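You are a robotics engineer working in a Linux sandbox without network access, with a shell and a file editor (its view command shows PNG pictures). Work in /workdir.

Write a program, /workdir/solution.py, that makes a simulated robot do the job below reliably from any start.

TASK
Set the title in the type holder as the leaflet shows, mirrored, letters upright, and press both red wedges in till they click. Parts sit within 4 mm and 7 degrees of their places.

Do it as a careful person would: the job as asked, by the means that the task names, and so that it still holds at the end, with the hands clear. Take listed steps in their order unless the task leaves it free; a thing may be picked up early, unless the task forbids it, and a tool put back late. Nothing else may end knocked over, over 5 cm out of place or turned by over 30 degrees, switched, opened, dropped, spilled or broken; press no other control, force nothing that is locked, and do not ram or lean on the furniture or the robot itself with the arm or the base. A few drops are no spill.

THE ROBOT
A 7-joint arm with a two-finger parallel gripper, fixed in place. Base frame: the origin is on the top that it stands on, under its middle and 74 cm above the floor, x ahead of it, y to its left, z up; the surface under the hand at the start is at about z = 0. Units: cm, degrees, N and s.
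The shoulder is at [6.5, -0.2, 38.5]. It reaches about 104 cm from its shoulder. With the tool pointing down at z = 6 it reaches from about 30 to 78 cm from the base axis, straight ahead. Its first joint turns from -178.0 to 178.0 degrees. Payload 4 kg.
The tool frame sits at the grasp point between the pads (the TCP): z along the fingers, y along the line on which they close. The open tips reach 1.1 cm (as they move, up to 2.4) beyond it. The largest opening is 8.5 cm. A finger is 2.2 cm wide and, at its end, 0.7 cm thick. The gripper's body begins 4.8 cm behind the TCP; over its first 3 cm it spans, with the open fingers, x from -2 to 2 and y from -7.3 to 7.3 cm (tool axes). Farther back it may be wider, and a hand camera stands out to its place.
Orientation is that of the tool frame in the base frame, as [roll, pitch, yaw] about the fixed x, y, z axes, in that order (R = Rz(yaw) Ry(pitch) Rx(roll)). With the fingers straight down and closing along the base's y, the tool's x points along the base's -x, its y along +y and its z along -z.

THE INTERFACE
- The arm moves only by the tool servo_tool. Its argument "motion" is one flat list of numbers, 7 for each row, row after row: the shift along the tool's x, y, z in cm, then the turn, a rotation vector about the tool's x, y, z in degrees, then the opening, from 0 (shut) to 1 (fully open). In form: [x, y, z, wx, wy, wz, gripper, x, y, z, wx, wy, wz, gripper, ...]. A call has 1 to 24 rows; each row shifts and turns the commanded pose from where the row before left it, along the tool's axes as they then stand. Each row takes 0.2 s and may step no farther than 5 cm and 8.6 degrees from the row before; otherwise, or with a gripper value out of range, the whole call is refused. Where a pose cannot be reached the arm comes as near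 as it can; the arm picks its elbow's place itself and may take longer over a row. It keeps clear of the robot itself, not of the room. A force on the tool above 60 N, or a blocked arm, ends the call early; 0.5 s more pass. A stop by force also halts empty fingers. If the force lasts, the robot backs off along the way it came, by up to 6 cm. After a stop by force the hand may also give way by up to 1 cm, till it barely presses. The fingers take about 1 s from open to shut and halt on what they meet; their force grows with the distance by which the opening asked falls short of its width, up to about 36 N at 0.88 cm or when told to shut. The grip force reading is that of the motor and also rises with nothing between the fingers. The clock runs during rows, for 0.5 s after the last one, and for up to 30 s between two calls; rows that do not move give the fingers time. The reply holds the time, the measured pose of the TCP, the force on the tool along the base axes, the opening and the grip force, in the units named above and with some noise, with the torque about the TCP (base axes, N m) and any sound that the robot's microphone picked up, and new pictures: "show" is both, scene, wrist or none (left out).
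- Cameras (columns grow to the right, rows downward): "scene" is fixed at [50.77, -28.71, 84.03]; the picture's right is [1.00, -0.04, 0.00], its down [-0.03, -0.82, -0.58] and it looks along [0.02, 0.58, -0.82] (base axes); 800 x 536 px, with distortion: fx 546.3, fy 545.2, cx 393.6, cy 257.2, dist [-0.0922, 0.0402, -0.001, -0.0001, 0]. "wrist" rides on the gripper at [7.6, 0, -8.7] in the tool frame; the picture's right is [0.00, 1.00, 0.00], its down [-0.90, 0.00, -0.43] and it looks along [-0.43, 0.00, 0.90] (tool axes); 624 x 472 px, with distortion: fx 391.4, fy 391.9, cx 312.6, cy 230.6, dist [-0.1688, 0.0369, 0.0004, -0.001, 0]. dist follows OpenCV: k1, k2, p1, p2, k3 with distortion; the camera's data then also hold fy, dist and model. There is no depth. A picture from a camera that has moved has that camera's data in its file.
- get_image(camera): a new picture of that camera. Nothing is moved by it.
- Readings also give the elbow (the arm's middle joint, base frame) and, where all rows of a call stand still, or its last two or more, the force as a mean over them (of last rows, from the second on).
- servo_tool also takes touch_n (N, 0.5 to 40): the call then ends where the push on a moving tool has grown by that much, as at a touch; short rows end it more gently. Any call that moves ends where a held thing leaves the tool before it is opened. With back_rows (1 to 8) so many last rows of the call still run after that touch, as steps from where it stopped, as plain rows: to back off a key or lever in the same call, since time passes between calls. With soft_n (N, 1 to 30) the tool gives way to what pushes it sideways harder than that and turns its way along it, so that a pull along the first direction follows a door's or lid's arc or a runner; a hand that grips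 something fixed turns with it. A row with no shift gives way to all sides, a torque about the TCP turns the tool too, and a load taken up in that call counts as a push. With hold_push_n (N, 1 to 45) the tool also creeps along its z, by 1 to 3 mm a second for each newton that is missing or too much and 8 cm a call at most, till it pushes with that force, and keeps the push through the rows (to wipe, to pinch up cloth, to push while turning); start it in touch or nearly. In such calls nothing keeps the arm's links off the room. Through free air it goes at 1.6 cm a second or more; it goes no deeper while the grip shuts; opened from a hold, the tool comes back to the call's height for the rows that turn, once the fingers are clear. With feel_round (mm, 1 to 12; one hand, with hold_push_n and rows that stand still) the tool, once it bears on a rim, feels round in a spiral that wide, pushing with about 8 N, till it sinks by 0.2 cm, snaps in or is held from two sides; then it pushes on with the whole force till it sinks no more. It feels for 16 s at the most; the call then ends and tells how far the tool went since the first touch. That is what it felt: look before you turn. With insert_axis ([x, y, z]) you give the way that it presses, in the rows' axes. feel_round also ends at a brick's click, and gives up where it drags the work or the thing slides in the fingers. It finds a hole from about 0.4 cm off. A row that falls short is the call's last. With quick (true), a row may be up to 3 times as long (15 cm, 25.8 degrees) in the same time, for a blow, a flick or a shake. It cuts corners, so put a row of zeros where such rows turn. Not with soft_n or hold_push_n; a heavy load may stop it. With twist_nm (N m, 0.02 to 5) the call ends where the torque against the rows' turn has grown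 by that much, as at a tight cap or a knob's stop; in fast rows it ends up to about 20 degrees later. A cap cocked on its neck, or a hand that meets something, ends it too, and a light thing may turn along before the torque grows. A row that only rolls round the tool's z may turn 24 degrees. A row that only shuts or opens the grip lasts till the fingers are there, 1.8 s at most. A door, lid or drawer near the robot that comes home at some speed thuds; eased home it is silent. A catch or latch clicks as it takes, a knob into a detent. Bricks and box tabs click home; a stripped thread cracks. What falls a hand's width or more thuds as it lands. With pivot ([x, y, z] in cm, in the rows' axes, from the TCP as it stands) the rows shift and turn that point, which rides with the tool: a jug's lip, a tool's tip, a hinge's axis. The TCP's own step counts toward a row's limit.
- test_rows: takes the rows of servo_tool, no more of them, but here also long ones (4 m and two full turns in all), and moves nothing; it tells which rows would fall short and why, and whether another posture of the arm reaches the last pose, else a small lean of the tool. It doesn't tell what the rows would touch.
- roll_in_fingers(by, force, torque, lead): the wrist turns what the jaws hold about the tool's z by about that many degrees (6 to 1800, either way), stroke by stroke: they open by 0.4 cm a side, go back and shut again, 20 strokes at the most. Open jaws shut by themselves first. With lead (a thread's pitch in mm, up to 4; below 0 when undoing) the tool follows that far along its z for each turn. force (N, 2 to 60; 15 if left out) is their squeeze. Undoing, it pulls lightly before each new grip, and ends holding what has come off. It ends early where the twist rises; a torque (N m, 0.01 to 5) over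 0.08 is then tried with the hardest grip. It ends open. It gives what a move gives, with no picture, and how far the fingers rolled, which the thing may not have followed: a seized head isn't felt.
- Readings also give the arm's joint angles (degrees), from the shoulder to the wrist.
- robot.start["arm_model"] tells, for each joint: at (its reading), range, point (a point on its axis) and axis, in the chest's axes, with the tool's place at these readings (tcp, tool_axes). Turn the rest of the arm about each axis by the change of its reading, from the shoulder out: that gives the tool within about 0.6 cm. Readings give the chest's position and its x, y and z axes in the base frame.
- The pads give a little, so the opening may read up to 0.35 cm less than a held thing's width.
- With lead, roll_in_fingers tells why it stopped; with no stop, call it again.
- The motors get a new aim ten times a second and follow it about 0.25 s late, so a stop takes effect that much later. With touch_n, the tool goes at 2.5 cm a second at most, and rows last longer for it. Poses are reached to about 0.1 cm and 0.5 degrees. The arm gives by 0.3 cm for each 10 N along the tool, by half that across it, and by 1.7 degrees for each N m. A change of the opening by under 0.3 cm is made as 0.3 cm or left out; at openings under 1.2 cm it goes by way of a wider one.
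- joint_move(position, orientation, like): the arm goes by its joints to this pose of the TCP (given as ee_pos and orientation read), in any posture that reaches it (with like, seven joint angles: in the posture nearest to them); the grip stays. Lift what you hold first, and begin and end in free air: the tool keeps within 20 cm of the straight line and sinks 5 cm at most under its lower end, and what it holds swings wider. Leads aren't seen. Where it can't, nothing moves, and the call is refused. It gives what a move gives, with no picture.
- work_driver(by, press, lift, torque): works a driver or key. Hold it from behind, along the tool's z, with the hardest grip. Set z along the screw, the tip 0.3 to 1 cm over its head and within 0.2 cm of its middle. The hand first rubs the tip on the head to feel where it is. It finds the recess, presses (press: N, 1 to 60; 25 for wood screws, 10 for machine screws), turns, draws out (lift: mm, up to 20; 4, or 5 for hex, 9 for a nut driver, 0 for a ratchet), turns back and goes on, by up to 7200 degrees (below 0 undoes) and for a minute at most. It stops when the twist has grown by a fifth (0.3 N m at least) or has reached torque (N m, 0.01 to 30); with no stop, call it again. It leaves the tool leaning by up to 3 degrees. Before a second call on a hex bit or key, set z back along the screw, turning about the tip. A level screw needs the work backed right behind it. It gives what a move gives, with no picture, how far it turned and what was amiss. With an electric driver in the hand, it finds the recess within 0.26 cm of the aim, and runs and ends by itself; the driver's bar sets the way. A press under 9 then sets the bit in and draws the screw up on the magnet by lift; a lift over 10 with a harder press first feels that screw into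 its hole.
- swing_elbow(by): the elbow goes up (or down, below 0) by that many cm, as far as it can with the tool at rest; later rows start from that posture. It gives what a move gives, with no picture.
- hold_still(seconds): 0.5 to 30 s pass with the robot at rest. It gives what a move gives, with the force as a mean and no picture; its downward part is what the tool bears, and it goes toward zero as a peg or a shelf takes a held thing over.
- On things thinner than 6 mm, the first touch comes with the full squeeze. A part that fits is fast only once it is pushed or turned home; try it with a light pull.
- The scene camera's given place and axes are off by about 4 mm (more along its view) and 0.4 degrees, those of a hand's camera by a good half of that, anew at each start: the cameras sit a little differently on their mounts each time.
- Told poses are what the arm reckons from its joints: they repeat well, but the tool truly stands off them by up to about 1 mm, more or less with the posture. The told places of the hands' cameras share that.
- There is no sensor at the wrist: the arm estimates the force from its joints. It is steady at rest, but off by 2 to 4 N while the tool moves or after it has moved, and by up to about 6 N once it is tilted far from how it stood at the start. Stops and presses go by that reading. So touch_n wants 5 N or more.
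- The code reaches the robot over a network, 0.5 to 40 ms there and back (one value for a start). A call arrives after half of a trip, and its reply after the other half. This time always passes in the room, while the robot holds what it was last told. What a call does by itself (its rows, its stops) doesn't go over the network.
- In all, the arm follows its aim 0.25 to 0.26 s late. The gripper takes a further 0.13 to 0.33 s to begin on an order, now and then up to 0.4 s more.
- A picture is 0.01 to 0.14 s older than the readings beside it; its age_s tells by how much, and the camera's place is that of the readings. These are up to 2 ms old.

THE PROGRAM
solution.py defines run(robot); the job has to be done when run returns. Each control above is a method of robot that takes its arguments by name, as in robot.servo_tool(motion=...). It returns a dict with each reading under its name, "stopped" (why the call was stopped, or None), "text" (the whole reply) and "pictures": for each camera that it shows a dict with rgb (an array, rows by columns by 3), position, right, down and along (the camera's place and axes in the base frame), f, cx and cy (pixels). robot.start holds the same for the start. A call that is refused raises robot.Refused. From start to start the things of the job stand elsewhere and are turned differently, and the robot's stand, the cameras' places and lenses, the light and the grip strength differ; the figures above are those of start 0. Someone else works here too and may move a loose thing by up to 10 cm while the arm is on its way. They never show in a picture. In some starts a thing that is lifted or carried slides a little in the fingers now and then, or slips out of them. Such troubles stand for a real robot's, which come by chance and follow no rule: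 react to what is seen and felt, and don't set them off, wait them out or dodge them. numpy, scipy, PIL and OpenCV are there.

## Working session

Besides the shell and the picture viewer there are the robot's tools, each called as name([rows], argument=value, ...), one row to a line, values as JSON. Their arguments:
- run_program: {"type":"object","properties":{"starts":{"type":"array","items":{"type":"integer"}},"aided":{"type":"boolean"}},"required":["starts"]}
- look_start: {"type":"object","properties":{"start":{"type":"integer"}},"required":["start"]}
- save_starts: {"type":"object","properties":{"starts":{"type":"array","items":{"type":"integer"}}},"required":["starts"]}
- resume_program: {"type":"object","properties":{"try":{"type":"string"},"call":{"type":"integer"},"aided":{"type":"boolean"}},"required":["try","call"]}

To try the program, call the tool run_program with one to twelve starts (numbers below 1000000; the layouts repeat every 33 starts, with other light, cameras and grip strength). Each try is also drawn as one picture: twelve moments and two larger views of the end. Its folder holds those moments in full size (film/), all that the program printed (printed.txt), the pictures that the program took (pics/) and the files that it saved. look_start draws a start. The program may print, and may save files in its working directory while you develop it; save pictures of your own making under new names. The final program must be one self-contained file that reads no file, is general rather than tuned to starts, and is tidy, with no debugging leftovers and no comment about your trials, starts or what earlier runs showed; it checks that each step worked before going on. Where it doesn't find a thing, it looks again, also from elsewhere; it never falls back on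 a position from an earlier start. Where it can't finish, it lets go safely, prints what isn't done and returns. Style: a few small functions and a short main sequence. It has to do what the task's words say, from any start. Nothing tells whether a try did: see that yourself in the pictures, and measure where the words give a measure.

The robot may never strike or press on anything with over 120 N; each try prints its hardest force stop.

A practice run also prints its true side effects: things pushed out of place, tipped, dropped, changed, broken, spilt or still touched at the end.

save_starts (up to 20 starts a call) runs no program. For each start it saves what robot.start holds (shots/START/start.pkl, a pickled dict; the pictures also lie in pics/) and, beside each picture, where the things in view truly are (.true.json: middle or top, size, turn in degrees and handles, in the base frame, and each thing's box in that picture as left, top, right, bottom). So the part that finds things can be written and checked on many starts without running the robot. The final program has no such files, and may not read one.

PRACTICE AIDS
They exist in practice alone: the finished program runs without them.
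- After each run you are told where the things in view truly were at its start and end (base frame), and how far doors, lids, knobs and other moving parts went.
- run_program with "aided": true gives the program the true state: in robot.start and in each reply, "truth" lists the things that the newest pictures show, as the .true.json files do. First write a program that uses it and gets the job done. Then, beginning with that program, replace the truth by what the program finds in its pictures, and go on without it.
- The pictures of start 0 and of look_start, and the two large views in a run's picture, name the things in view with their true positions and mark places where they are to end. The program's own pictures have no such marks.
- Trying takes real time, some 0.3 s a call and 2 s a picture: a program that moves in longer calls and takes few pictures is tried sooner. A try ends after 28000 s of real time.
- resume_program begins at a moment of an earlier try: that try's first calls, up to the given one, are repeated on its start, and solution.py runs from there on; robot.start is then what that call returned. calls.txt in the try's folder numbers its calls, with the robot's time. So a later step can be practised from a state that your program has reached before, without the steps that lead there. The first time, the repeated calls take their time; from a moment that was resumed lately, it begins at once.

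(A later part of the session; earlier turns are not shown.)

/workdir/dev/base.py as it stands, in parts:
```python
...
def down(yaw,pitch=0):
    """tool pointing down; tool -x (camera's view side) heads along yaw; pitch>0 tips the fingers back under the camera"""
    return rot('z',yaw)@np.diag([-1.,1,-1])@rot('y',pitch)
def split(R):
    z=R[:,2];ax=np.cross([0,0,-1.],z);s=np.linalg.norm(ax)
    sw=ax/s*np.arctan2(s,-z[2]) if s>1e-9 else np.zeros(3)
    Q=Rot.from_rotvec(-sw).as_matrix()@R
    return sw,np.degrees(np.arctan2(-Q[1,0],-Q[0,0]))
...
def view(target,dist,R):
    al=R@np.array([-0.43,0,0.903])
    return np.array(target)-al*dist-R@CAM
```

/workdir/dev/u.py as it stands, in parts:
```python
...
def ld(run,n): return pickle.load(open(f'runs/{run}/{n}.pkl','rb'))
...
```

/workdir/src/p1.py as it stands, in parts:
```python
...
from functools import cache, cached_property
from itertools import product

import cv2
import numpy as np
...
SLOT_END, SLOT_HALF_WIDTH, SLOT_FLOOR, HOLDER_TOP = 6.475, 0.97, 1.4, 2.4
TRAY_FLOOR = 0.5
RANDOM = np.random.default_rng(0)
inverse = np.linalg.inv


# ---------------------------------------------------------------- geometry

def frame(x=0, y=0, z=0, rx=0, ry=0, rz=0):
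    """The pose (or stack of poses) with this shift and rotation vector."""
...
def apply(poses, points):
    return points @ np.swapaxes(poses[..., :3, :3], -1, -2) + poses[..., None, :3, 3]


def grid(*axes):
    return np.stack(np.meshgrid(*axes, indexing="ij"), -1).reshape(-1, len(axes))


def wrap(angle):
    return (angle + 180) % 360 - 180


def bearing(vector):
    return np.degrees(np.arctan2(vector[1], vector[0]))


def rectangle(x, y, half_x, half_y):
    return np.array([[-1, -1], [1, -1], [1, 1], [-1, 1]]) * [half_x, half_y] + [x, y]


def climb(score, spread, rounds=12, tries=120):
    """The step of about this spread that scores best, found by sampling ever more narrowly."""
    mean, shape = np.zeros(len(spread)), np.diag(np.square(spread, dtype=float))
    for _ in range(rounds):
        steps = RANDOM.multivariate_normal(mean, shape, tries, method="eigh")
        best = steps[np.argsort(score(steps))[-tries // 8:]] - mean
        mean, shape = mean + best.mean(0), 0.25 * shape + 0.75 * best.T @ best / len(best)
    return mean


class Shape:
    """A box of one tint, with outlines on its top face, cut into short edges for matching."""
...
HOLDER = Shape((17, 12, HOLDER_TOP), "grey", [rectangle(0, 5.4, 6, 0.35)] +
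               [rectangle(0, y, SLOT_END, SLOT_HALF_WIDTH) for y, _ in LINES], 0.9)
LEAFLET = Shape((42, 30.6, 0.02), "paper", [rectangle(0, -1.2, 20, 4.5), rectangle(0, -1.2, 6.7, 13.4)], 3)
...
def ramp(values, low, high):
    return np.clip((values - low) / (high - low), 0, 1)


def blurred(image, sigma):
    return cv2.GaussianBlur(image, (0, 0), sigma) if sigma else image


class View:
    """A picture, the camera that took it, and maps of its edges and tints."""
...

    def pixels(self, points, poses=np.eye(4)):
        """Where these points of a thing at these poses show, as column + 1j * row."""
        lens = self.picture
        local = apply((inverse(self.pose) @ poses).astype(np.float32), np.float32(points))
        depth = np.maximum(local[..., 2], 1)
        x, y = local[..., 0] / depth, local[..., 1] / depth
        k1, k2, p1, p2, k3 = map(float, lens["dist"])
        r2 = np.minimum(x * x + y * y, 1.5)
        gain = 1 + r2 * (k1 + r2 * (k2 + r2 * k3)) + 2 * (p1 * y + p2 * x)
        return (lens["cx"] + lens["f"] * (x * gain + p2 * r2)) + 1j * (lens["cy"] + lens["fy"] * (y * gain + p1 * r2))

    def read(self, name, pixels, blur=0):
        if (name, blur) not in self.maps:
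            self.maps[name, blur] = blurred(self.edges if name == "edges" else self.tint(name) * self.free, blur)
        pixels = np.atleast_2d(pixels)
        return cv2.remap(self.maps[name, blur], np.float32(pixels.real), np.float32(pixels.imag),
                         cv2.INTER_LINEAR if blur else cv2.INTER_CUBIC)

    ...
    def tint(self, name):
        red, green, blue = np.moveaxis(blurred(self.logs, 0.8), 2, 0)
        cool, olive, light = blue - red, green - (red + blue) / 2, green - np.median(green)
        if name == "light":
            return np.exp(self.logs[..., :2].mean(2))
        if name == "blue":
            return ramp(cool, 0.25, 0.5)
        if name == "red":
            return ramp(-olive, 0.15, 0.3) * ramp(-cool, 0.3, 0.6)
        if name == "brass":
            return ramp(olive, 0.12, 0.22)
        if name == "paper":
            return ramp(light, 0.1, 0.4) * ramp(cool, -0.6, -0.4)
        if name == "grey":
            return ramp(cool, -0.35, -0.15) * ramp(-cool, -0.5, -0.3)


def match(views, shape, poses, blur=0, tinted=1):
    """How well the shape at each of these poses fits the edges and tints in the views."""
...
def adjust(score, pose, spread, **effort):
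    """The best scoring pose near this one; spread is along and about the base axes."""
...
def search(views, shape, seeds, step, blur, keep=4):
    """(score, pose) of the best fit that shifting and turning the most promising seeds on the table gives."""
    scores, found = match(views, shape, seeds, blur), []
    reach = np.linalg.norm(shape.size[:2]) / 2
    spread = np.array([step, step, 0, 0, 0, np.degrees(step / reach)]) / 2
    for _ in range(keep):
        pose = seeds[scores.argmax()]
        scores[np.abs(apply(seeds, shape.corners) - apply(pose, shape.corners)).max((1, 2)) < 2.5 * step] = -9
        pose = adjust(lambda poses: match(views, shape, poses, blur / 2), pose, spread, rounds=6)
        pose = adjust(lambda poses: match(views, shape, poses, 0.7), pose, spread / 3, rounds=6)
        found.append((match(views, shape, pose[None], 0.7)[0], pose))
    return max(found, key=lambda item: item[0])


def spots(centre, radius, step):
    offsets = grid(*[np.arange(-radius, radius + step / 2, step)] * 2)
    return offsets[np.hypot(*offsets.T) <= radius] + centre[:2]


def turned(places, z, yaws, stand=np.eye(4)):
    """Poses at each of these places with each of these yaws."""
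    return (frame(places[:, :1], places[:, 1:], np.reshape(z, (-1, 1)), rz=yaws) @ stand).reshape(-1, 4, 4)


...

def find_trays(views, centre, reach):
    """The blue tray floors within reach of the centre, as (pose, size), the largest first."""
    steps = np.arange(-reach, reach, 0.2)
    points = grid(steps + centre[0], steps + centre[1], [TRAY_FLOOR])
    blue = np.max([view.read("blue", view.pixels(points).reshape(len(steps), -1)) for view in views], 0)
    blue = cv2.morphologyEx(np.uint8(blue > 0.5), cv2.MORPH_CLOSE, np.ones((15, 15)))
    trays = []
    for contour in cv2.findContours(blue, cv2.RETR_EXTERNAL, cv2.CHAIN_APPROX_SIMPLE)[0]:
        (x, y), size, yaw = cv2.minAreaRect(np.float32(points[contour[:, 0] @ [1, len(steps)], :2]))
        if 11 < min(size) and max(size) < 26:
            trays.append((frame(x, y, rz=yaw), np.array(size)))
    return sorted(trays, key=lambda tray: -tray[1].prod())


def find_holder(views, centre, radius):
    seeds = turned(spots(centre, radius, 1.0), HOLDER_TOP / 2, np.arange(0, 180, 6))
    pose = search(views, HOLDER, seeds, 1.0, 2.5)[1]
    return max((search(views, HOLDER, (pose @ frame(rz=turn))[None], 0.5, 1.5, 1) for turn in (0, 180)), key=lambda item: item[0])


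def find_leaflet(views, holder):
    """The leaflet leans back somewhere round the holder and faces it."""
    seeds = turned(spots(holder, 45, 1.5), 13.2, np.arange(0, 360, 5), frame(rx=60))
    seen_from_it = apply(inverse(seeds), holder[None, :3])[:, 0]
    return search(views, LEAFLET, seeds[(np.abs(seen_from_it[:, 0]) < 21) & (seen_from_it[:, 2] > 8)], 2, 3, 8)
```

View /workdir/dev/m.png

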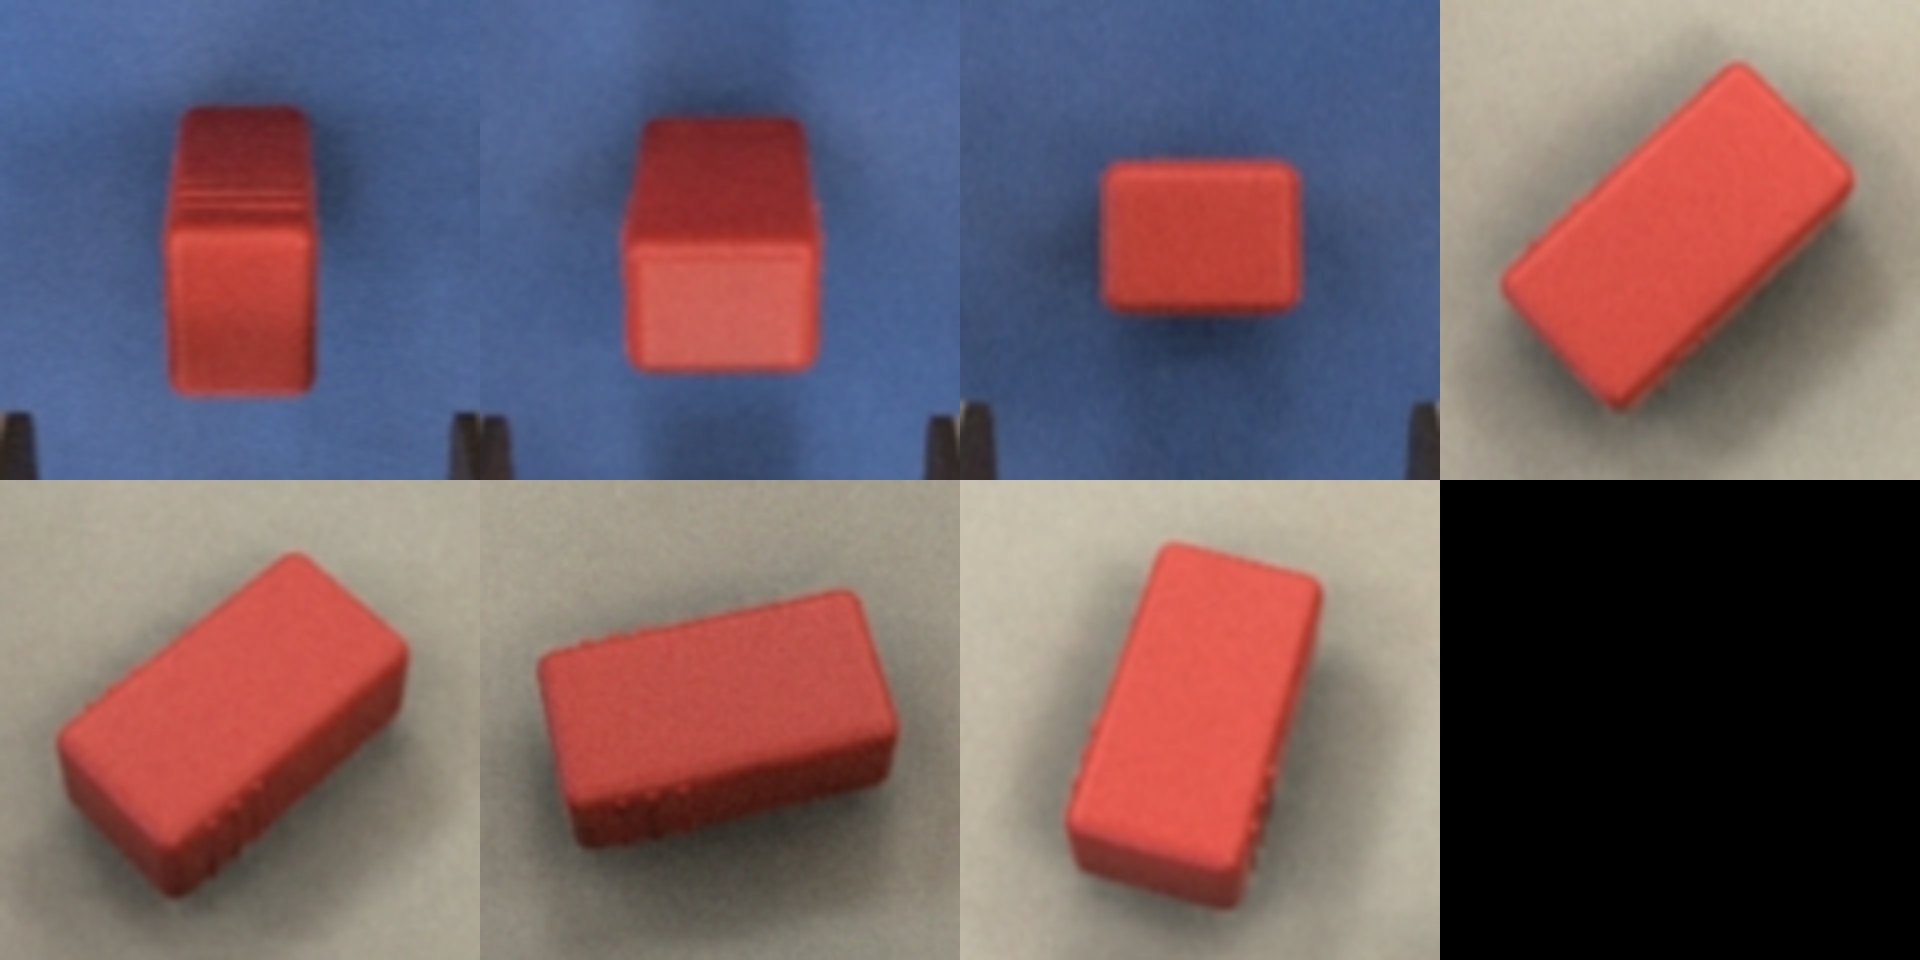

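```bash
cd /workdir && cat > src/p1.py.new <<'E'
E
rm src/p1.py.new; python - <<'E'
s=open('/workdir/src/p1.py').read()
head=s[:s.index('def turned(')]
head=head.replace('''TRAY_FLOOR = 0.5
''','''TRAY_FLOOR, TRAY_RIM = 0.5, 1.4
SHOULDER, UPPER_ARM, FOREARM, HAND, FINGERTIP = np.array([6, 0, 38.5]), 42.1, 31.4, 31.0, 2.38
TRAVEL, HIGH = 9.8, 36  # heights of the grasp point that clear the pieces, and the leaflet
''')
head=head.replace('''inverse = np.linalg.inv
''','''inverse = np.linalg.inv


class Trouble(Exception):
    """A step did not go as planned."""
''')
head=head.replace('''def rectangle(''','''def apart(a, b):
    """Distance on the table between the origins of two poses."""
    return np.linalg.norm(a[..., :2, 3] - b[..., :2, 3], axis=-1)


def spots(centre, radius, step):
    offsets = grid(*[np.arange(-radius, radius + step / 2, step)] * 2)
    return offsets[np.hypot(*offsets.T) <= radius] + centre[:2, 3]


def turned(places, z, yaws, stand=np.eye(4)):
    """Poses at each of these places with each of these yaws."""
    return (frame(places[:, :1], places[:, 1:], np.reshape(z, (-1, 1)), rz=yaws) @ stand).reshape(-1, 4, 4)


def clearance(points, boxes):
    """How far each point keeps from the table and from the boxes, each a (pose, size); below 0 inside."""
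    least = points[..., 2]
    for pose, size in boxes:
        least = np.minimum(least, (np.abs(apply(inverse(pose), points)) - np.divide(size, 2)).max(-1))
    return least


def rectangle(''',1)
a=head.index('def spots(centre, radius, step):\n    offsets = grid(*[np.arange(-radius, radius + step / 2, step)] * 2)\n    return offsets[np.hypot(*offsets.T) <= radius] + centre[:2]\n')
head=head[:a]
head=head.replace('''    def pixels(self''','''    def cover(self, points):
        """Leaves out the part of the picture that a solid with these corners hides."""
        pixels = self.pixels(points)
        cv2.fillConvexPoly(self.free, cv2.convexHull(np.int32(np.c_[pixels.real, pixels.imag])), 0)

    def pixels(self''')
head=head.replace('''        if name == "light":''','''        if name == "free":
            return np.ones_like(green)
        if name == "light":''')
open('/workdir/src/p1.py','w').write(head+'''def find_trays(views, centre, reach):
    """The blue tray floors within reach of the centre, as (pose, size), the largest first."""
    steps = np.arange(-reach, reach, 0.2)
    points = grid(steps + centre[0, 3], steps + centre[1, 3], [TRAY_FLOOR])
    blue = np.max([view.read("blue", view.pixels(points).reshape(len(steps), -1)) for view in views], 0)
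    blue = cv2.morphologyEx(np.uint8(blue > 0.5), cv2.MORPH_CLOSE, np.ones((15, 15)))
    trays = []
    for contour in cv2.findContours(blue, cv2.RETR_EXTERNAL, cv2.CHAIN_APPROX_SIMPLE)[0]:
        (x, y), size, yaw = cv2.minAreaRect(np.float32(points[contour[:, 0] @ [1, len(steps)], :2]))
        if 11 < min(size) and max(size) < 26:
            trays.append((frame(x, y, rz=yaw), np.array(size)))
    return sorted(trays, key=lambda tray: -tray[1].prod())


def find_holder(views, centre, radius):
    """(score, pose) of the holder; its stripe and slots tell which way round it is."""
    blur = 0.35 * views[0].scale(centre)
    pose = search(views, HOLDER, turned(spots(centre, radius, 1), HOLDER_TOP / 2, np.arange(0, 180, 6)), 1, blur)[0][1]
    both_ways = [pose @ frame(0, shift, rz=turn) for turn in (0, 180) for shift in (-0.4, 0, 0.4)]
    return max((search(views, HOLDER, pose[None], 0.5, blur / 2, 1)[0] for pose in both_ways), key=best)


def find_leaflet(views, holder):
    """(score, pose) of the leaflet, which leans back somewhere round the holder and faces it."""
    seeds = turned(spots(holder, 45, 1.5), 13.2, np.arange(0, 360, 5), frame(rx=60))
    beside, _, ahead = (inverse(seeds) @ holder)[:, :3, 3].T
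    return search(views, LEAFLET, seeds[(np.abs(beside) < 21) & (ahead > 8)], 2, 3, 8)[0]


def calibrate(views, holder):
    """How the hand camera sits off its told place, and the holder's pose, from views all round it."""
    values = np.zeros(9)

    def score(steps, blur):
        mounts, holders = frame(*steps[:, :6].T), holder @ frame(*steps[:, 6:8].T, rz=steps[:, 8])
        fits = [match([view], HOLDER, view.pose @ inverse(view.told @ mounts) @ holders, blur, 0) for view in views]
        return np.mean(fits, 0) - 0.002 * np.square(steps[:, :6]).sum(1)

    for blur, spread in ((5, 0.3), (2.5, 0.15), (1, 0.06), (0, 0.03)):
        values = values + climb(lambda steps: score(values + steps, blur), spread * np.array([1, 1, 1, 2, 2, 2, 1, 1, 3]), 20, 200)
    return score(values[None], 0.7)[0], frame(*values[:6]), holder @ frame(*values[6:8], rz=values[8])
''')
s=open('/workdir/src/p1.py').read()
s=s.replace('''    return max(found, key=lambda item: item[0])
''','''    return sorted(found, key=best, reverse=True)
''').replace('''"""(score, pose) of the best fit that shifting and turning the most promising seeds on the table gives."""''','''"""(score, pose), the best first, after shifting and turning the most promising seeds on the table."""''')
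s=s.replace('''inverse = np.linalg.inv
''','''inverse, best = np.linalg.inv, itemgetter(0)
''').replace("from itertools import product\n","from itertools import product\nfrom operator import itemgetter\n")
s=s.replace("        best = steps[np.argsort(score(steps))[-tries // 8:]] - mean\n        mean, shape = mean + best.mean(0), 0.25 * shape + 0.75 * best.T @ best / len(best)","        good = steps[np.argsort(score(steps))[-tries // 8:]] - mean\n        mean, shape = mean + good.mean(0), 0.25 * shape + 0.75 * good.T @ good / len(good)")
s=s.replace('''    def read(self''','''    def scale(self, pose):
        """Pixels to the cm at this pose."""
        return self.picture["f"] / np.linalg.norm((self.pose - pose)[:3, 3])

    def read(self''')
open('/workdir/src/p1.py','w').write(s)
E
cat > dev/s5.py <<'E'
exec(open('src/p1.py').read());exec(open('dev/u.py').read())
np.set_printoptions(precision=3)
V=[View(ld('006_start0',f'cal{i}')['pictures']['wrist']) for i in range(6)]
for i in range(3):
    t0=time.time();s,H=find_holder(V[i:i+1],frame(53,20),6);t1=time.time()
    sc,M,H2=calibrate(V,H)
    print('%.2f'%s,H[:2,3],'| %.3f'%sc,M[:3,3],Rotation.from_matrix(M[:3,:3]).as_rotvec(degrees=True),H2[:2,3],'%.2f'%bearing(H2[:,0]),'%.1f %.1f'%(t1-t0,time.time()-t1))
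E
python dev/s5.py
```

```text
1.26 [51.217 21.82 ] | 0.830 [ 0.329 -0.012 -0.241] [ 0.109 -0.45   0.083] [51.194 21.741] 29.23 0.4 1.5
1.32 [51.007 21.786] | 0.830 [ 0.329 -0.009 -0.241] [ 0.119 -0.448  0.061] [51.194 21.741] 29.25 0.6 1.2
1.19 [51.183 21.611] | 0.830 [ 0.332 -0.011 -0.241] [ 0.113 -0.457  0.072] [51.194 21.74 ] 29.24 0.4 1.2
```

```bash
cd /workdir && cat > src/p2.py <<'E'


# ---------------------------------------------------------------- pieces

# The six ways a box can rest: upright, on either x side, on either y side, face down.
STANDS = np.array([frame(), frame(ry=90), frame(ry=-90), frame(rz=90) @ frame(rx=90), frame(rz=90) @ frame(rx=-90),
                   frame(rx=180)])
FACE_HEIGHT = 1.46


class Piece:
    """One loose part: where it was last seen, whether that still holds, and whether its head end is known."""

    def __init__(self, name):
        self.name, self.pose, self.known, self.headed, self.trail = name, None, False, True, []
        if name in FACES:
            self.shape = Shape((FACES[name][0], 1.8, 2.8), "brass")
        else:
            self.shape = Shape((1.4, 1.8, 3.4), "red") if name == "wedge" else Shape((2.9, 1.8, 2.5), "metal")
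        self.size = self.shape.size

    def stand(self):
        """Index of the nearest way of resting, and whether it rests so without a tilt."""
        level = STANDS[:, 2, :3] @ self.pose[2, :3]
        return level.argmax(), level.max() > 0.995

    def upright(self):
        return self.stand() == (0, True)

    def height(self, pose):
        return np.abs(pose[2, :3]) @ self.size


@cache
def glyph(name, scale):
    """The face of a type as a picture with this many pixels to the cm; rows run along its y."""
    outlines = [np.array([point.split(",") for point in text.split()], float) for text in FACES[name][1:]]
    pixels = np.round(np.maximum(np.abs(outlines[0]).max(0) + 8, 40) * scale / 50)
    canvas = np.zeros(np.int32(pixels[::-1] * 8), np.float32)
    cv2.fillPoly(canvas, [np.int32(128 * (outline * scale / 100 + pixels / 2) - 8) for outline in outlines], 1, shift=4)
    return cv2.resize(blurred(canvas, 0.24 * scale), np.int32(pixels), interpolation=cv2.INTER_AREA)


def face_plane(rows, columns, scale):
    """The pixel centres of a picture that lies in the face of a type."""
    return grid([FACE_HEIGHT], *[(np.arange(count) - (count - 1) / 2) / scale for count in (rows, columns)])[:, ::-1]


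def facing(view, poses, axis):
    """Cosine between an axis of a piece and the way to the camera; 0 where the piece is out of sight."""
    eye = (inverse(poses) @ view.pose)[:, :3, 3]
    in_sight = view.read("free", view.pixels(np.array([[0, 0, 1.4]]), poses))[:, 0] > 0.5
    return eye[:, axis] / np.linalg.norm(eye, axis=1) * in_sight


def likeness(views, name, poses):
    """Correlation of a glyph with what shows on the face, and the weight of the views that see it."""
    pattern, total, weights = glyph(name, 16), 0, 1e-6
    points, pattern = face_plane(*pattern.shape, 16), (pattern.ravel() - pattern.mean()) / pattern.std()
    for view in views:
        seen, weight = view.read("light", view.pixels(points, poses)), ramp(facing(view, poses, 2), 0.25, 0.55)
        total += weight * (seen @ pattern) / len(pattern) / np.hypot(seen.std(1), 0.15 * seen.mean(1) + 1)
        weights += weight
    return total / weights, weights


def ribbing(views, poses):
    """Strength of the three ribs below a wedge's head, and the weight of the views that see them."""
    heights, total, weights = np.linspace(0.35, 1.4, 28), 0, 1e-6
    wave = np.hanning(len(heights)) * np.exp(2j * np.pi * heights / 0.275)
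    for view, side in product(views, (-1, 1)):
        pixels = view.pixels(grid(np.linspace(-0.4, 0.4, 11), [0.92 * side], heights), poses)
        profile = np.log(view.read("light", pixels).clip(1)).reshape(len(poses), -1, len(heights)).mean(1)
        weight = ramp(side * facing(view, poses, 1), 0.25, 0.55)
        total += weight * np.abs(np.gradient(profile, axis=1) @ wave)
        weights += weight
    return total / weights, weights


def face_seeds(view, name, centre, radius):
    """Rough poses of upright types round this centre, which also gives their height."""
    scale, seeds = 12, []
    count, pattern = int(2 * scale * (radius + 1.3)), glyph(name, scale)
    for yaw in range(0, 360, 10):
        pose = frame(*centre[:3, 3], rz=yaw)
        picture = view.read("light", view.pixels(face_plane(count, count, scale), pose).reshape(count, count))
        scores = cv2.matchTemplate(picture, pattern, cv2.TM_CCOEFF_NORMED)
        peaks = np.argwhere((scores > 0.6) & (scores == cv2.dilate(scores, np.ones((9, 9)))))
        seeds += list(pose @ frame(*((peaks - (np.array(scores.shape) - 1) / 2) / scale).T[::-1]))
    return np.reshape(seeds, (-1, 4, 4))


def refit(views, piece, pose, play=0.15):
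    """(score, pose) of a piece that lies about as expected; 1 is a good score."""
    if piece.name in FACES and pose[2, 2] > 0.995:
        stages = [lambda poses: likeness(views, piece.name, poses)[0] / 0.9] * 2
    else:
        stages = [lambda poses, blur=blur: match(views, piece.shape, poses, blur, tinted) * 1.5 / (1 + tinted)
                  for blur, tinted in ((2, 1), (0.7, 0.3))]
    for score, spread in zip(stages, (play, 0.04)):
        pose = adjust(score, pose, spread * np.array([1, 1, 0, 0, 0, 30]), rounds=7, tries=96)
    return score(pose[None])[0], pose


def way_round(views, piece, pose, expected):
    """The pose, of those that fill the same box, that its markings bear out, and whether they show its head."""
    turns = range(0, 360, 90 if abs(piece.size[0] - piece.size[1]) < 0.35 else 180)
    poses = np.array([pose @ frame(rx=over) @ frame(rz=turn) for over in (0, 180) for turn in turns])
    if piece.name in FACES:
        strength, weight = likeness(views, piece.name, poses)
        marks = (strength - 0.35) * np.minimum(weight, 1)
    elif piece.name == "wedge":
        strength, weight = ribbing(views, poses)
        marks = (strength - strength.mean()) / (strength.mean() + 0.02) * np.minimum(weight, 1) / 2
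    else:
        marks = poses[:, 2, 2]
    choice = np.argmax(marks + 0.02 * (poses * expected)[:, :3, :3].sum((1, 2)))
    return poses[choice], piece.name == "spacer" or abs(np.diff(marks.reshape(2, -1).max(1))[0]) > 0.25
E
cat > src/p3.py <<'E'


# ---------------------------------------------------------------- the arm

def tool(stances):
    """Tool poses of stances: x, y, z, the bearing of the camera's side, and a lean that raises the camera."""
    x, y, z, yaw, lean = np.moveaxis(np.asarray(stances, float), -1, 0)
    return frame(x, y, z, rz=yaw) @ frame(rx=180) @ frame(ry=lean)


def stance_of(pose, twist=0):
    """The stance of a tool pose, with the wrist wound by about this twist."""
    ahead = bearing(pose[:3, 3] - SHOULDER) + twist
    lean = np.degrees(np.arctan2(pose[2, 0], -pose[2, 2]))
    return np.array([*pose[:3, 3], ahead + wrap(bearing(pose[:, 1]) + 90 - ahead), lean])


def strain(stances):
    """How awkward each stance is for the arm with its elbow up; infinite out of reach."""
    poses = tool(stances)
    x, y, z = np.moveaxis(poses[..., :3, 3] - HAND * poses[..., :3, 2] - SHOULDER, -1, 0)
    span, swing = np.sqrt(x * x + y * y + z * z), np.arctan2(y, x)
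    slope = np.arctan2(z, np.hypot(x, y)) - np.arccos(np.clip((span ** 2 + FOREARM ** 2 - UPPER_ARM ** 2) / (2 * span * FOREARM), -1, 1))
    forearm = np.stack([np.cos(slope) * np.cos(swing), np.cos(slope) * np.sin(swing), np.sin(slope)], -1)
    flex = np.degrees(np.arccos(np.clip((forearm * poses[..., :3, 2]).sum(-1), -1, 1)))
    twist = np.abs(np.asarray(stances)[..., 3] - np.degrees(swing))
    cost = ramp(np.abs(span - 50), 19, 23) + ramp(flex, 85, 110) + 2 * ramp(twist, 120, 190) ** 2
    return np.where((span > 26) & (span < 72.7) & (flex < 110) & (twist < 195), cost, np.inf)


def finger_blocks(opening):
    """(low corner, high corner) of the blocks that make up both fingers, in the tool's axes."""
    tip, inner = np.interp(opening, (3, 5.5, 8.5), (FINGERTIP, 2.05, 1.1)), opening / 2
    blocks = [(1.1, inner, inner + 0.7, tip - 0.9, tip), (1.1, inner, inner + 1.3, tip - 4, tip - 0.9),
              (1.9, inner - 0.3, min(inner + 4.2, 7.3), tip - 7.5, tip - 4.2)]
    return [((-x, side * near, back), (x, side * far, front)) for x, near, far, back, front in blocks for side in (-1, 1)]


@cache
def hand_points(*openings):
    """Points all over the fingers at these openings, the gripper's body, the wrist and the camera."""
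    blocks = [block for opening in openings for block in finger_blocks(opening)]
    fingers = [grid(np.linspace(a[0], b[0], 7), (a[1], b[1]), np.linspace(a[2], b[2], 3)) for a, b in blocks]
    body = grid((-4.2, 0, 4.2), (-4.2, 0, 4.2), (-9, -14, -19, -24, -29, -34))
    camera = grid((6, 8.5, 11), (-2.5, 0, 2.5), (-8, -12.5))
    return np.vstack([*fingers, body, camera])


def in_between(stances, pace):
    """The stances, one for each row, along straight legs through these."""
    rows = []
    for a, b in zip(stances, stances[1:]):
        count = int(max(np.linalg.norm((b - a)[:3]) / pace, np.linalg.norm((b - a)[3:]) / 7.5)) + 1
        rows += list(np.linspace(a, b, count + 1)[1:])
    return np.array(rows)


class Arm:
    """Moves the tool from stance to stance, works the fingers and takes the hand camera's pictures."""

    def __init__(self, robot):
        self.robot, self.reply, self.opening, self.mount = robot, robot.start, 8.5, np.eye(4)
        self.stance = stance_of(self.pose(), self.reply["joint angles"][6])

    def pose(self):
        pose = frame(*self.reply["ee_pos"])
        pose[:3, :3] = Rotation.from_euler("xyz", self.reply["orientation"], degrees=True).as_matrix()
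        return pose

    def rows(self, stances):
        poses = np.concatenate([self.pose()[None], tool(stances)])
        steps = inverse(poses[:-1]) @ poses[1:]
        turns = Rotation.from_matrix(steps[:, :3, :3]).as_rotvec(degrees=True)
        return np.c_[steps[:, :3, 3], turns, np.full(len(steps), self.opening / 8.5)]

    def send(self, rows, **options):
        twist = self.stance[3] - bearing(self.stance[:3] - SHOULDER)
        self.reply = self.robot.servo_tool(motion=np.ravel(rows).tolist(), **{"show": "none", **options})
        self.stance = stance_of(self.pose(), twist)

    def rest(self, count):
        return np.tile([0, 0, 0, 0, 0, 0, self.opening / 8.5], (count, 1))

    def go(self, *stances, pace=4.0, touch=None):
        """Moves through the stances; with touch (N) it stops at a contact, and tells whether there was one."""
        path = in_between([self.stance, *stances], pace)
        rows = np.vstack([self.rows(path), self.rest(1)])
        for first in range(0, len(rows), 24):
            self.stance = path[min(first + 23, len(path) - 1)]
            self.send(rows[first:first + 24], **({"touch_n": touch} if touch else {}))
            stopped = self.reply["stopped"]
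            if touch and stopped and "as was asked" in stopped:
                return True
            if stopped:
                raise Trouble(stopped)
        if np.linalg.norm((self.stance - stances[-1]) / (1, 1, 1, 4, 4)) > 1:
            raise Trouble("the arm fell short of its aim")
        return False

    def can_follow(self, stances):
        path = in_between([self.stance, *stances], 4)
        path = path[np.unique(np.linspace(0, len(path) - 1, 24).astype(int))]
        return not self.robot.test_rows(motion=self.rows(path).ravel().tolist()).get("would fall short")

    def rise(self, height=TRAVEL):
        self.go(np.r_[self.stance[:2], max(height, self.stance[2]), self.stance[3:]], pace=2)

    def grip(self, opening):
        """Sets the fingers and returns the width that they reach."""
        if opening != self.opening:
            self.opening = opening
            self.send(self.rest(1))
            self.send(self.rest(2))
        return self.reply["grip_width"]

    def unwind(self, place):
        """Goes high above this place, into the arm's plain posture."""
        self.rise(HIGH)
        ahead = bearing(place[:3, 3] - SHOULDER)
        pose = tool([*(SHOULDER + frame(rz=ahead)[:3, 0] * 48)[:2], HIGH, ahead, 0])
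        self.reply = self.robot.joint_move(
            position=pose[:3, 3].tolist(), like=[ahead, 26, 0, 84, 0, 70, 0],
            orientation=Rotation.from_matrix(pose[:3, :3]).as_euler("xyz", degrees=True).tolist())
        self.stance = stance_of(self.pose())

    def look(self):
        self.send(self.rest(1), show="wrist")
        view = View(self.reply["pictures"]["wrist"], self.mount)
        for low, high in finger_blocks(self.reply["grip_width"]):
            view.cover(apply(self.pose(), grid(*zip(low, high))))
        return view
E
cat > src/p4.py <<'E'


# ---------------------------------------------------------------- the bench

class Bench:
    """What is known of the things on the table, and moving about among them."""

    def __init__(self, robot):
        self.arm = Arm(robot)
        self.holder, self.leaflet, self.trays, self.red_spots = None, None, [], []
        self.pieces = [Piece(name) for name in [*LINES[0][1], *LINES[1][1], *SPARES]]

    def ground(self):
        """The holder and the trays, as boxes."""
        rest = 8.5 - SLOT_END
        edges = [-6, *sorted(y + side * SLOT_HALF_WIDTH for y, _ in LINES for side in (-1, 1)), 6]
        boxes = [(self.holder @ frame(z=-HOLDER_TOP / 2), (17, 12, 2 * SLOT_FLOOR))]
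        boxes += [(self.holder @ frame(y=(a + b) / 2), (17, b - a, HOLDER_TOP)) for a, b in zip(edges[::2], edges[1::2])]
        boxes += [(self.holder @ frame(x=side * (8.5 - rest / 2)), (rest, 12, HOLDER_TOP)) for side in (-1, 1)]
        for pose, (x, y) in self.trays:
            boxes.append((pose, (x, y, 2 * TRAY_FLOOR)))
            boxes += [(pose @ frame(x=side * (x + 0.7) / 2), (0.7, y + 1.4, 2 * TRAY_RIM)) for side in (-1, 1)]
            boxes += [(pose @ frame(y=side * (y + 0.7) / 2), (x + 1.4, 0.7, 2 * TRAY_RIM)) for side in (-1, 1)]
        return boxes

    def support(self, places):
        """Height of what a piece would rest on at these places."""
        heights = np.zeros(len(places))
        for pose, size in self.ground():
            over = (np.abs(apply(inverse(pose), np.c_[places, heights])[:, :2]) < np.divide(size[:2], 2)).all(1)
            heights[over] = np.maximum(heights[over], pose[2, 3] + size[2] / 2)
        return heights

    def tall_things(self):
        """The leaflet with its prop, and the robot's stand, with room to spare."""
        return [(self.leaflet @ frame(z=-9), (45, 33, 21)), (frame(2.4, 5), (24, 38, 24))]

    def obstacles(self, piece):
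        others = [(other.pose, other.size) for other in self.pieces if other is not piece and other.known]
        return self.ground() + self.tall_things() + others

    def others(self, piece):
        """Poses of the other pieces whose places are known."""
        return np.reshape([other.pose for other in self.pieces if other is not piece and other.known], (-1, 4, 4))

    def free_spots(self, piece=None):
        """Bare places on the table before the holder, in easy reach, the best first."""
        front = frame(*self.holder[:2, 3], rz=bearing(self.leaflet[:, 0]))
        places = frame(*apply(front, grid(np.arange(-14, 15, 2), np.arange(-26, -13, 2), [0])).T)
        taken = np.concatenate([self.others(piece), [self.holder], [pose for pose, _ in self.trays]])
        room = apart(places[:, None], taken) - np.r_[np.zeros(len(self.others(piece))), 10, np.full(len(self.trays), 10)]
        cost = np.maximum(np.abs(apart(places, frame(*SHOULDER)) - 50) - 8, 0) - np.minimum(room.min(1), 12)
        return places[np.argsort(cost + 0.1 * apart(places, self.holder))]

    def travel(self, goal, piece=None):
        """Goes to a stance above the pieces, clear of tall things; a held piece goes over as little as it can."""
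        arm, start = self.arm, self.arm.stance
        corners = np.array([start[:2], goal[:2], self.free_spots()[0, :2, 3]])
        shares = [(a, b, 5 - a - b) for a in range(6) for b in range(6 - a)]
        routes = [[goal]] + [[np.r_[via, z, start[3:]], np.r_[via, z, goal[3:]], goal]
                             for via in np.dot(shares, corners) / 5 for z in (min(start[2], goal[2]), HIGH)]
        routes.append([np.r_[start[:2], HIGH, start[3:]], np.r_[goal[:2], HIGH, goal[3:]], goal])
        costs = []
        for route in routes:
            path = in_between([start, *route], 2)
            poses, cost = tool(path), 1 + strain(path)
            if piece:
                cost += 6 * (apart(poses[:, None], self.others(piece)) < 3.5).sum(1) + 2 * (self.support(path[:, :2]) > 1)
            room = clearance(apply(poses, hand_points(8.5)), self.tall_things()).min(1)
            costs.append(cost.sum() if room.min() >= min(0, room[0], room[-1]) else np.inf)
        for index in np.argsort(costs)[:6]:
            if np.isfinite(costs[index]) and arm.can_follow(routes[index]):
                return arm.go(*routes[index], pace=2.5 if piece else 4.5)
        raise Trouble("there is no way to that place")

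    def look_round(self, centre, distance, count, leans=(-15, 0, 15, 30, 45)):
        """Views of a place from this many sides, with the grasp point at this distance from it."""
        ahead = bearing(centre[:3, 3] - SHOULDER)
        stances = grid(*centre[:2, 3, None], [2], ahead + np.arange(-135, 136, 15), leans)
        stances[:, :3] = apply(tool(stances), np.array([[-0.1 * distance, 0, -distance]]))[:, 0]
        stances[:, 2] = np.maximum(stances[:, 2], TRAVEL)
        room = clearance(apply(tool(stances), hand_points(8.5)), self.tall_things()).min(1)
        stances = stances[(room > 0) & (strain(stances) < 1.2)]
        if not len(stances):
            raise Trouble("that place is out of sight")
        eyes = apply(tool(stances), np.array([[7.6, 0, -8.7]]))[:, 0]
        chosen = [np.argmin(stances[:, 3] + 9 * (stances[:, 4] - leans[0]))]
        while len(chosen) < count:
            novelty = np.linalg.norm(eyes[:, None] - eyes[chosen], axis=2).min(1)
            chosen.append(np.argmax(novelty - 4 * strain(stances) - 0.1 * np.abs(stances[:, 4] - leans[0])))
        stances = sorted(stances[np.unique(chosen)], key=itemgetter(3), reverse=bool(self.arm.stance[3] > ahead))
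        self.arm.rise()
        self.arm.grip(8.5)
        views = []
        for stance in stances:
            self.travel(stance)
            views.append(self.arm.look())
        return views

    def find_upright(self, views, pieces, centre, radius):
        """Finds the types among these pieces that stand round the centre, by their faces."""
        found = []
        levels = np.unique(np.round(self.support(spots(centre, radius, 0.5)), 1))
        for piece in {piece.name: piece for piece in pieces if piece.name in FACES}.values():
            seeds = np.concatenate([face_seeds(view, piece.name, frame(*centre[:2, 3], level + 1.4), radius)
                                    for view, level in product(views, levels)])
            seeds = seeds[np.abs(seeds[:, 2, 3] - 1.4 - self.support(seeds[:, :2, 3])) < 0.1]
            scores = likeness(views, piece.name, seeds)[0] if len(seeds) else np.zeros(1)
            while scores.max() > 0.5 and len(found) < 60:
                seed = seeds[scores.argmax()]
                scores[apart(seeds, seed) < 1] = 0
                found.append((*refit(views, piece, seed), piece.name))
        for score, pose, name in sorted(found, key=best, reverse=True):
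            twins = [piece for piece in pieces if piece.name == name and not piece.known]
            if score > 0.9 and twins and (apart(self.others(None), pose) > 0.9).all():
                self.note(views, min(twins, key=lambda twin: 0 if twin.pose is None else apart(twin.pose, pose)), pose)

    def find_box(self, views, piece, centre, radius):
        """Finds a piece round the centre by its outline, however it lies."""
        places = spots(centre, radius, 0.4)
        points = np.c_[places, self.support(places) + 0.8]
        points = points[clearance(points, [(other.pose, other.size + 0.6) for other in self.pieces if other.known]) > 0]
        tint = np.mean([view.read(piece.shape.tint, view.pixels(points)[:, None], 3)[:, 0] for view in views], 0)
        points = points[np.argsort(-tint)[:500]]
        seeds = np.concatenate([turned(points[:, :2], points[:, 2] - 0.8 + piece.height(stand) / 2, np.arange(0, 180, 15), stand)
                                for stand in STANDS[[0, 1, 3]]])
        blur = 0.15 * views[0].scale(centre)
        fits = search(views, piece.shape, seeds, 0.4, blur, 6)
        for _, pose in fits[:3] * (len(views) > 1):
            for spread, fine in ((0.3, blur), (0.08, 0.7)):
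                pose = adjust(lambda poses: match(views, piece.shape, poses, fine), pose, spread * np.array([1, 1, 1, 60, 60, 60]), rounds=14, tries=200)
            fits.append((match(views, piece.shape, pose[None], 0.7)[0] - 0.08, pose))
        fits = [(score, pose) for score, pose in fits if (apart(self.others(piece), pose) > 0.9).all()]
        if fits and max(fits, key=best)[0] > 0.6:
            self.note(views, piece, max(fits, key=best)[1])

    def note(self, views, piece, pose):
        expected = frame(rz=bearing(self.leaflet[:, 0])) if piece.pose is None else piece.pose
        piece.pose, piece.headed = way_round(views, piece, pose, expected)
        piece.known = True
        piece.trail.append(piece.pose)
E
```

```text
(no output)
```

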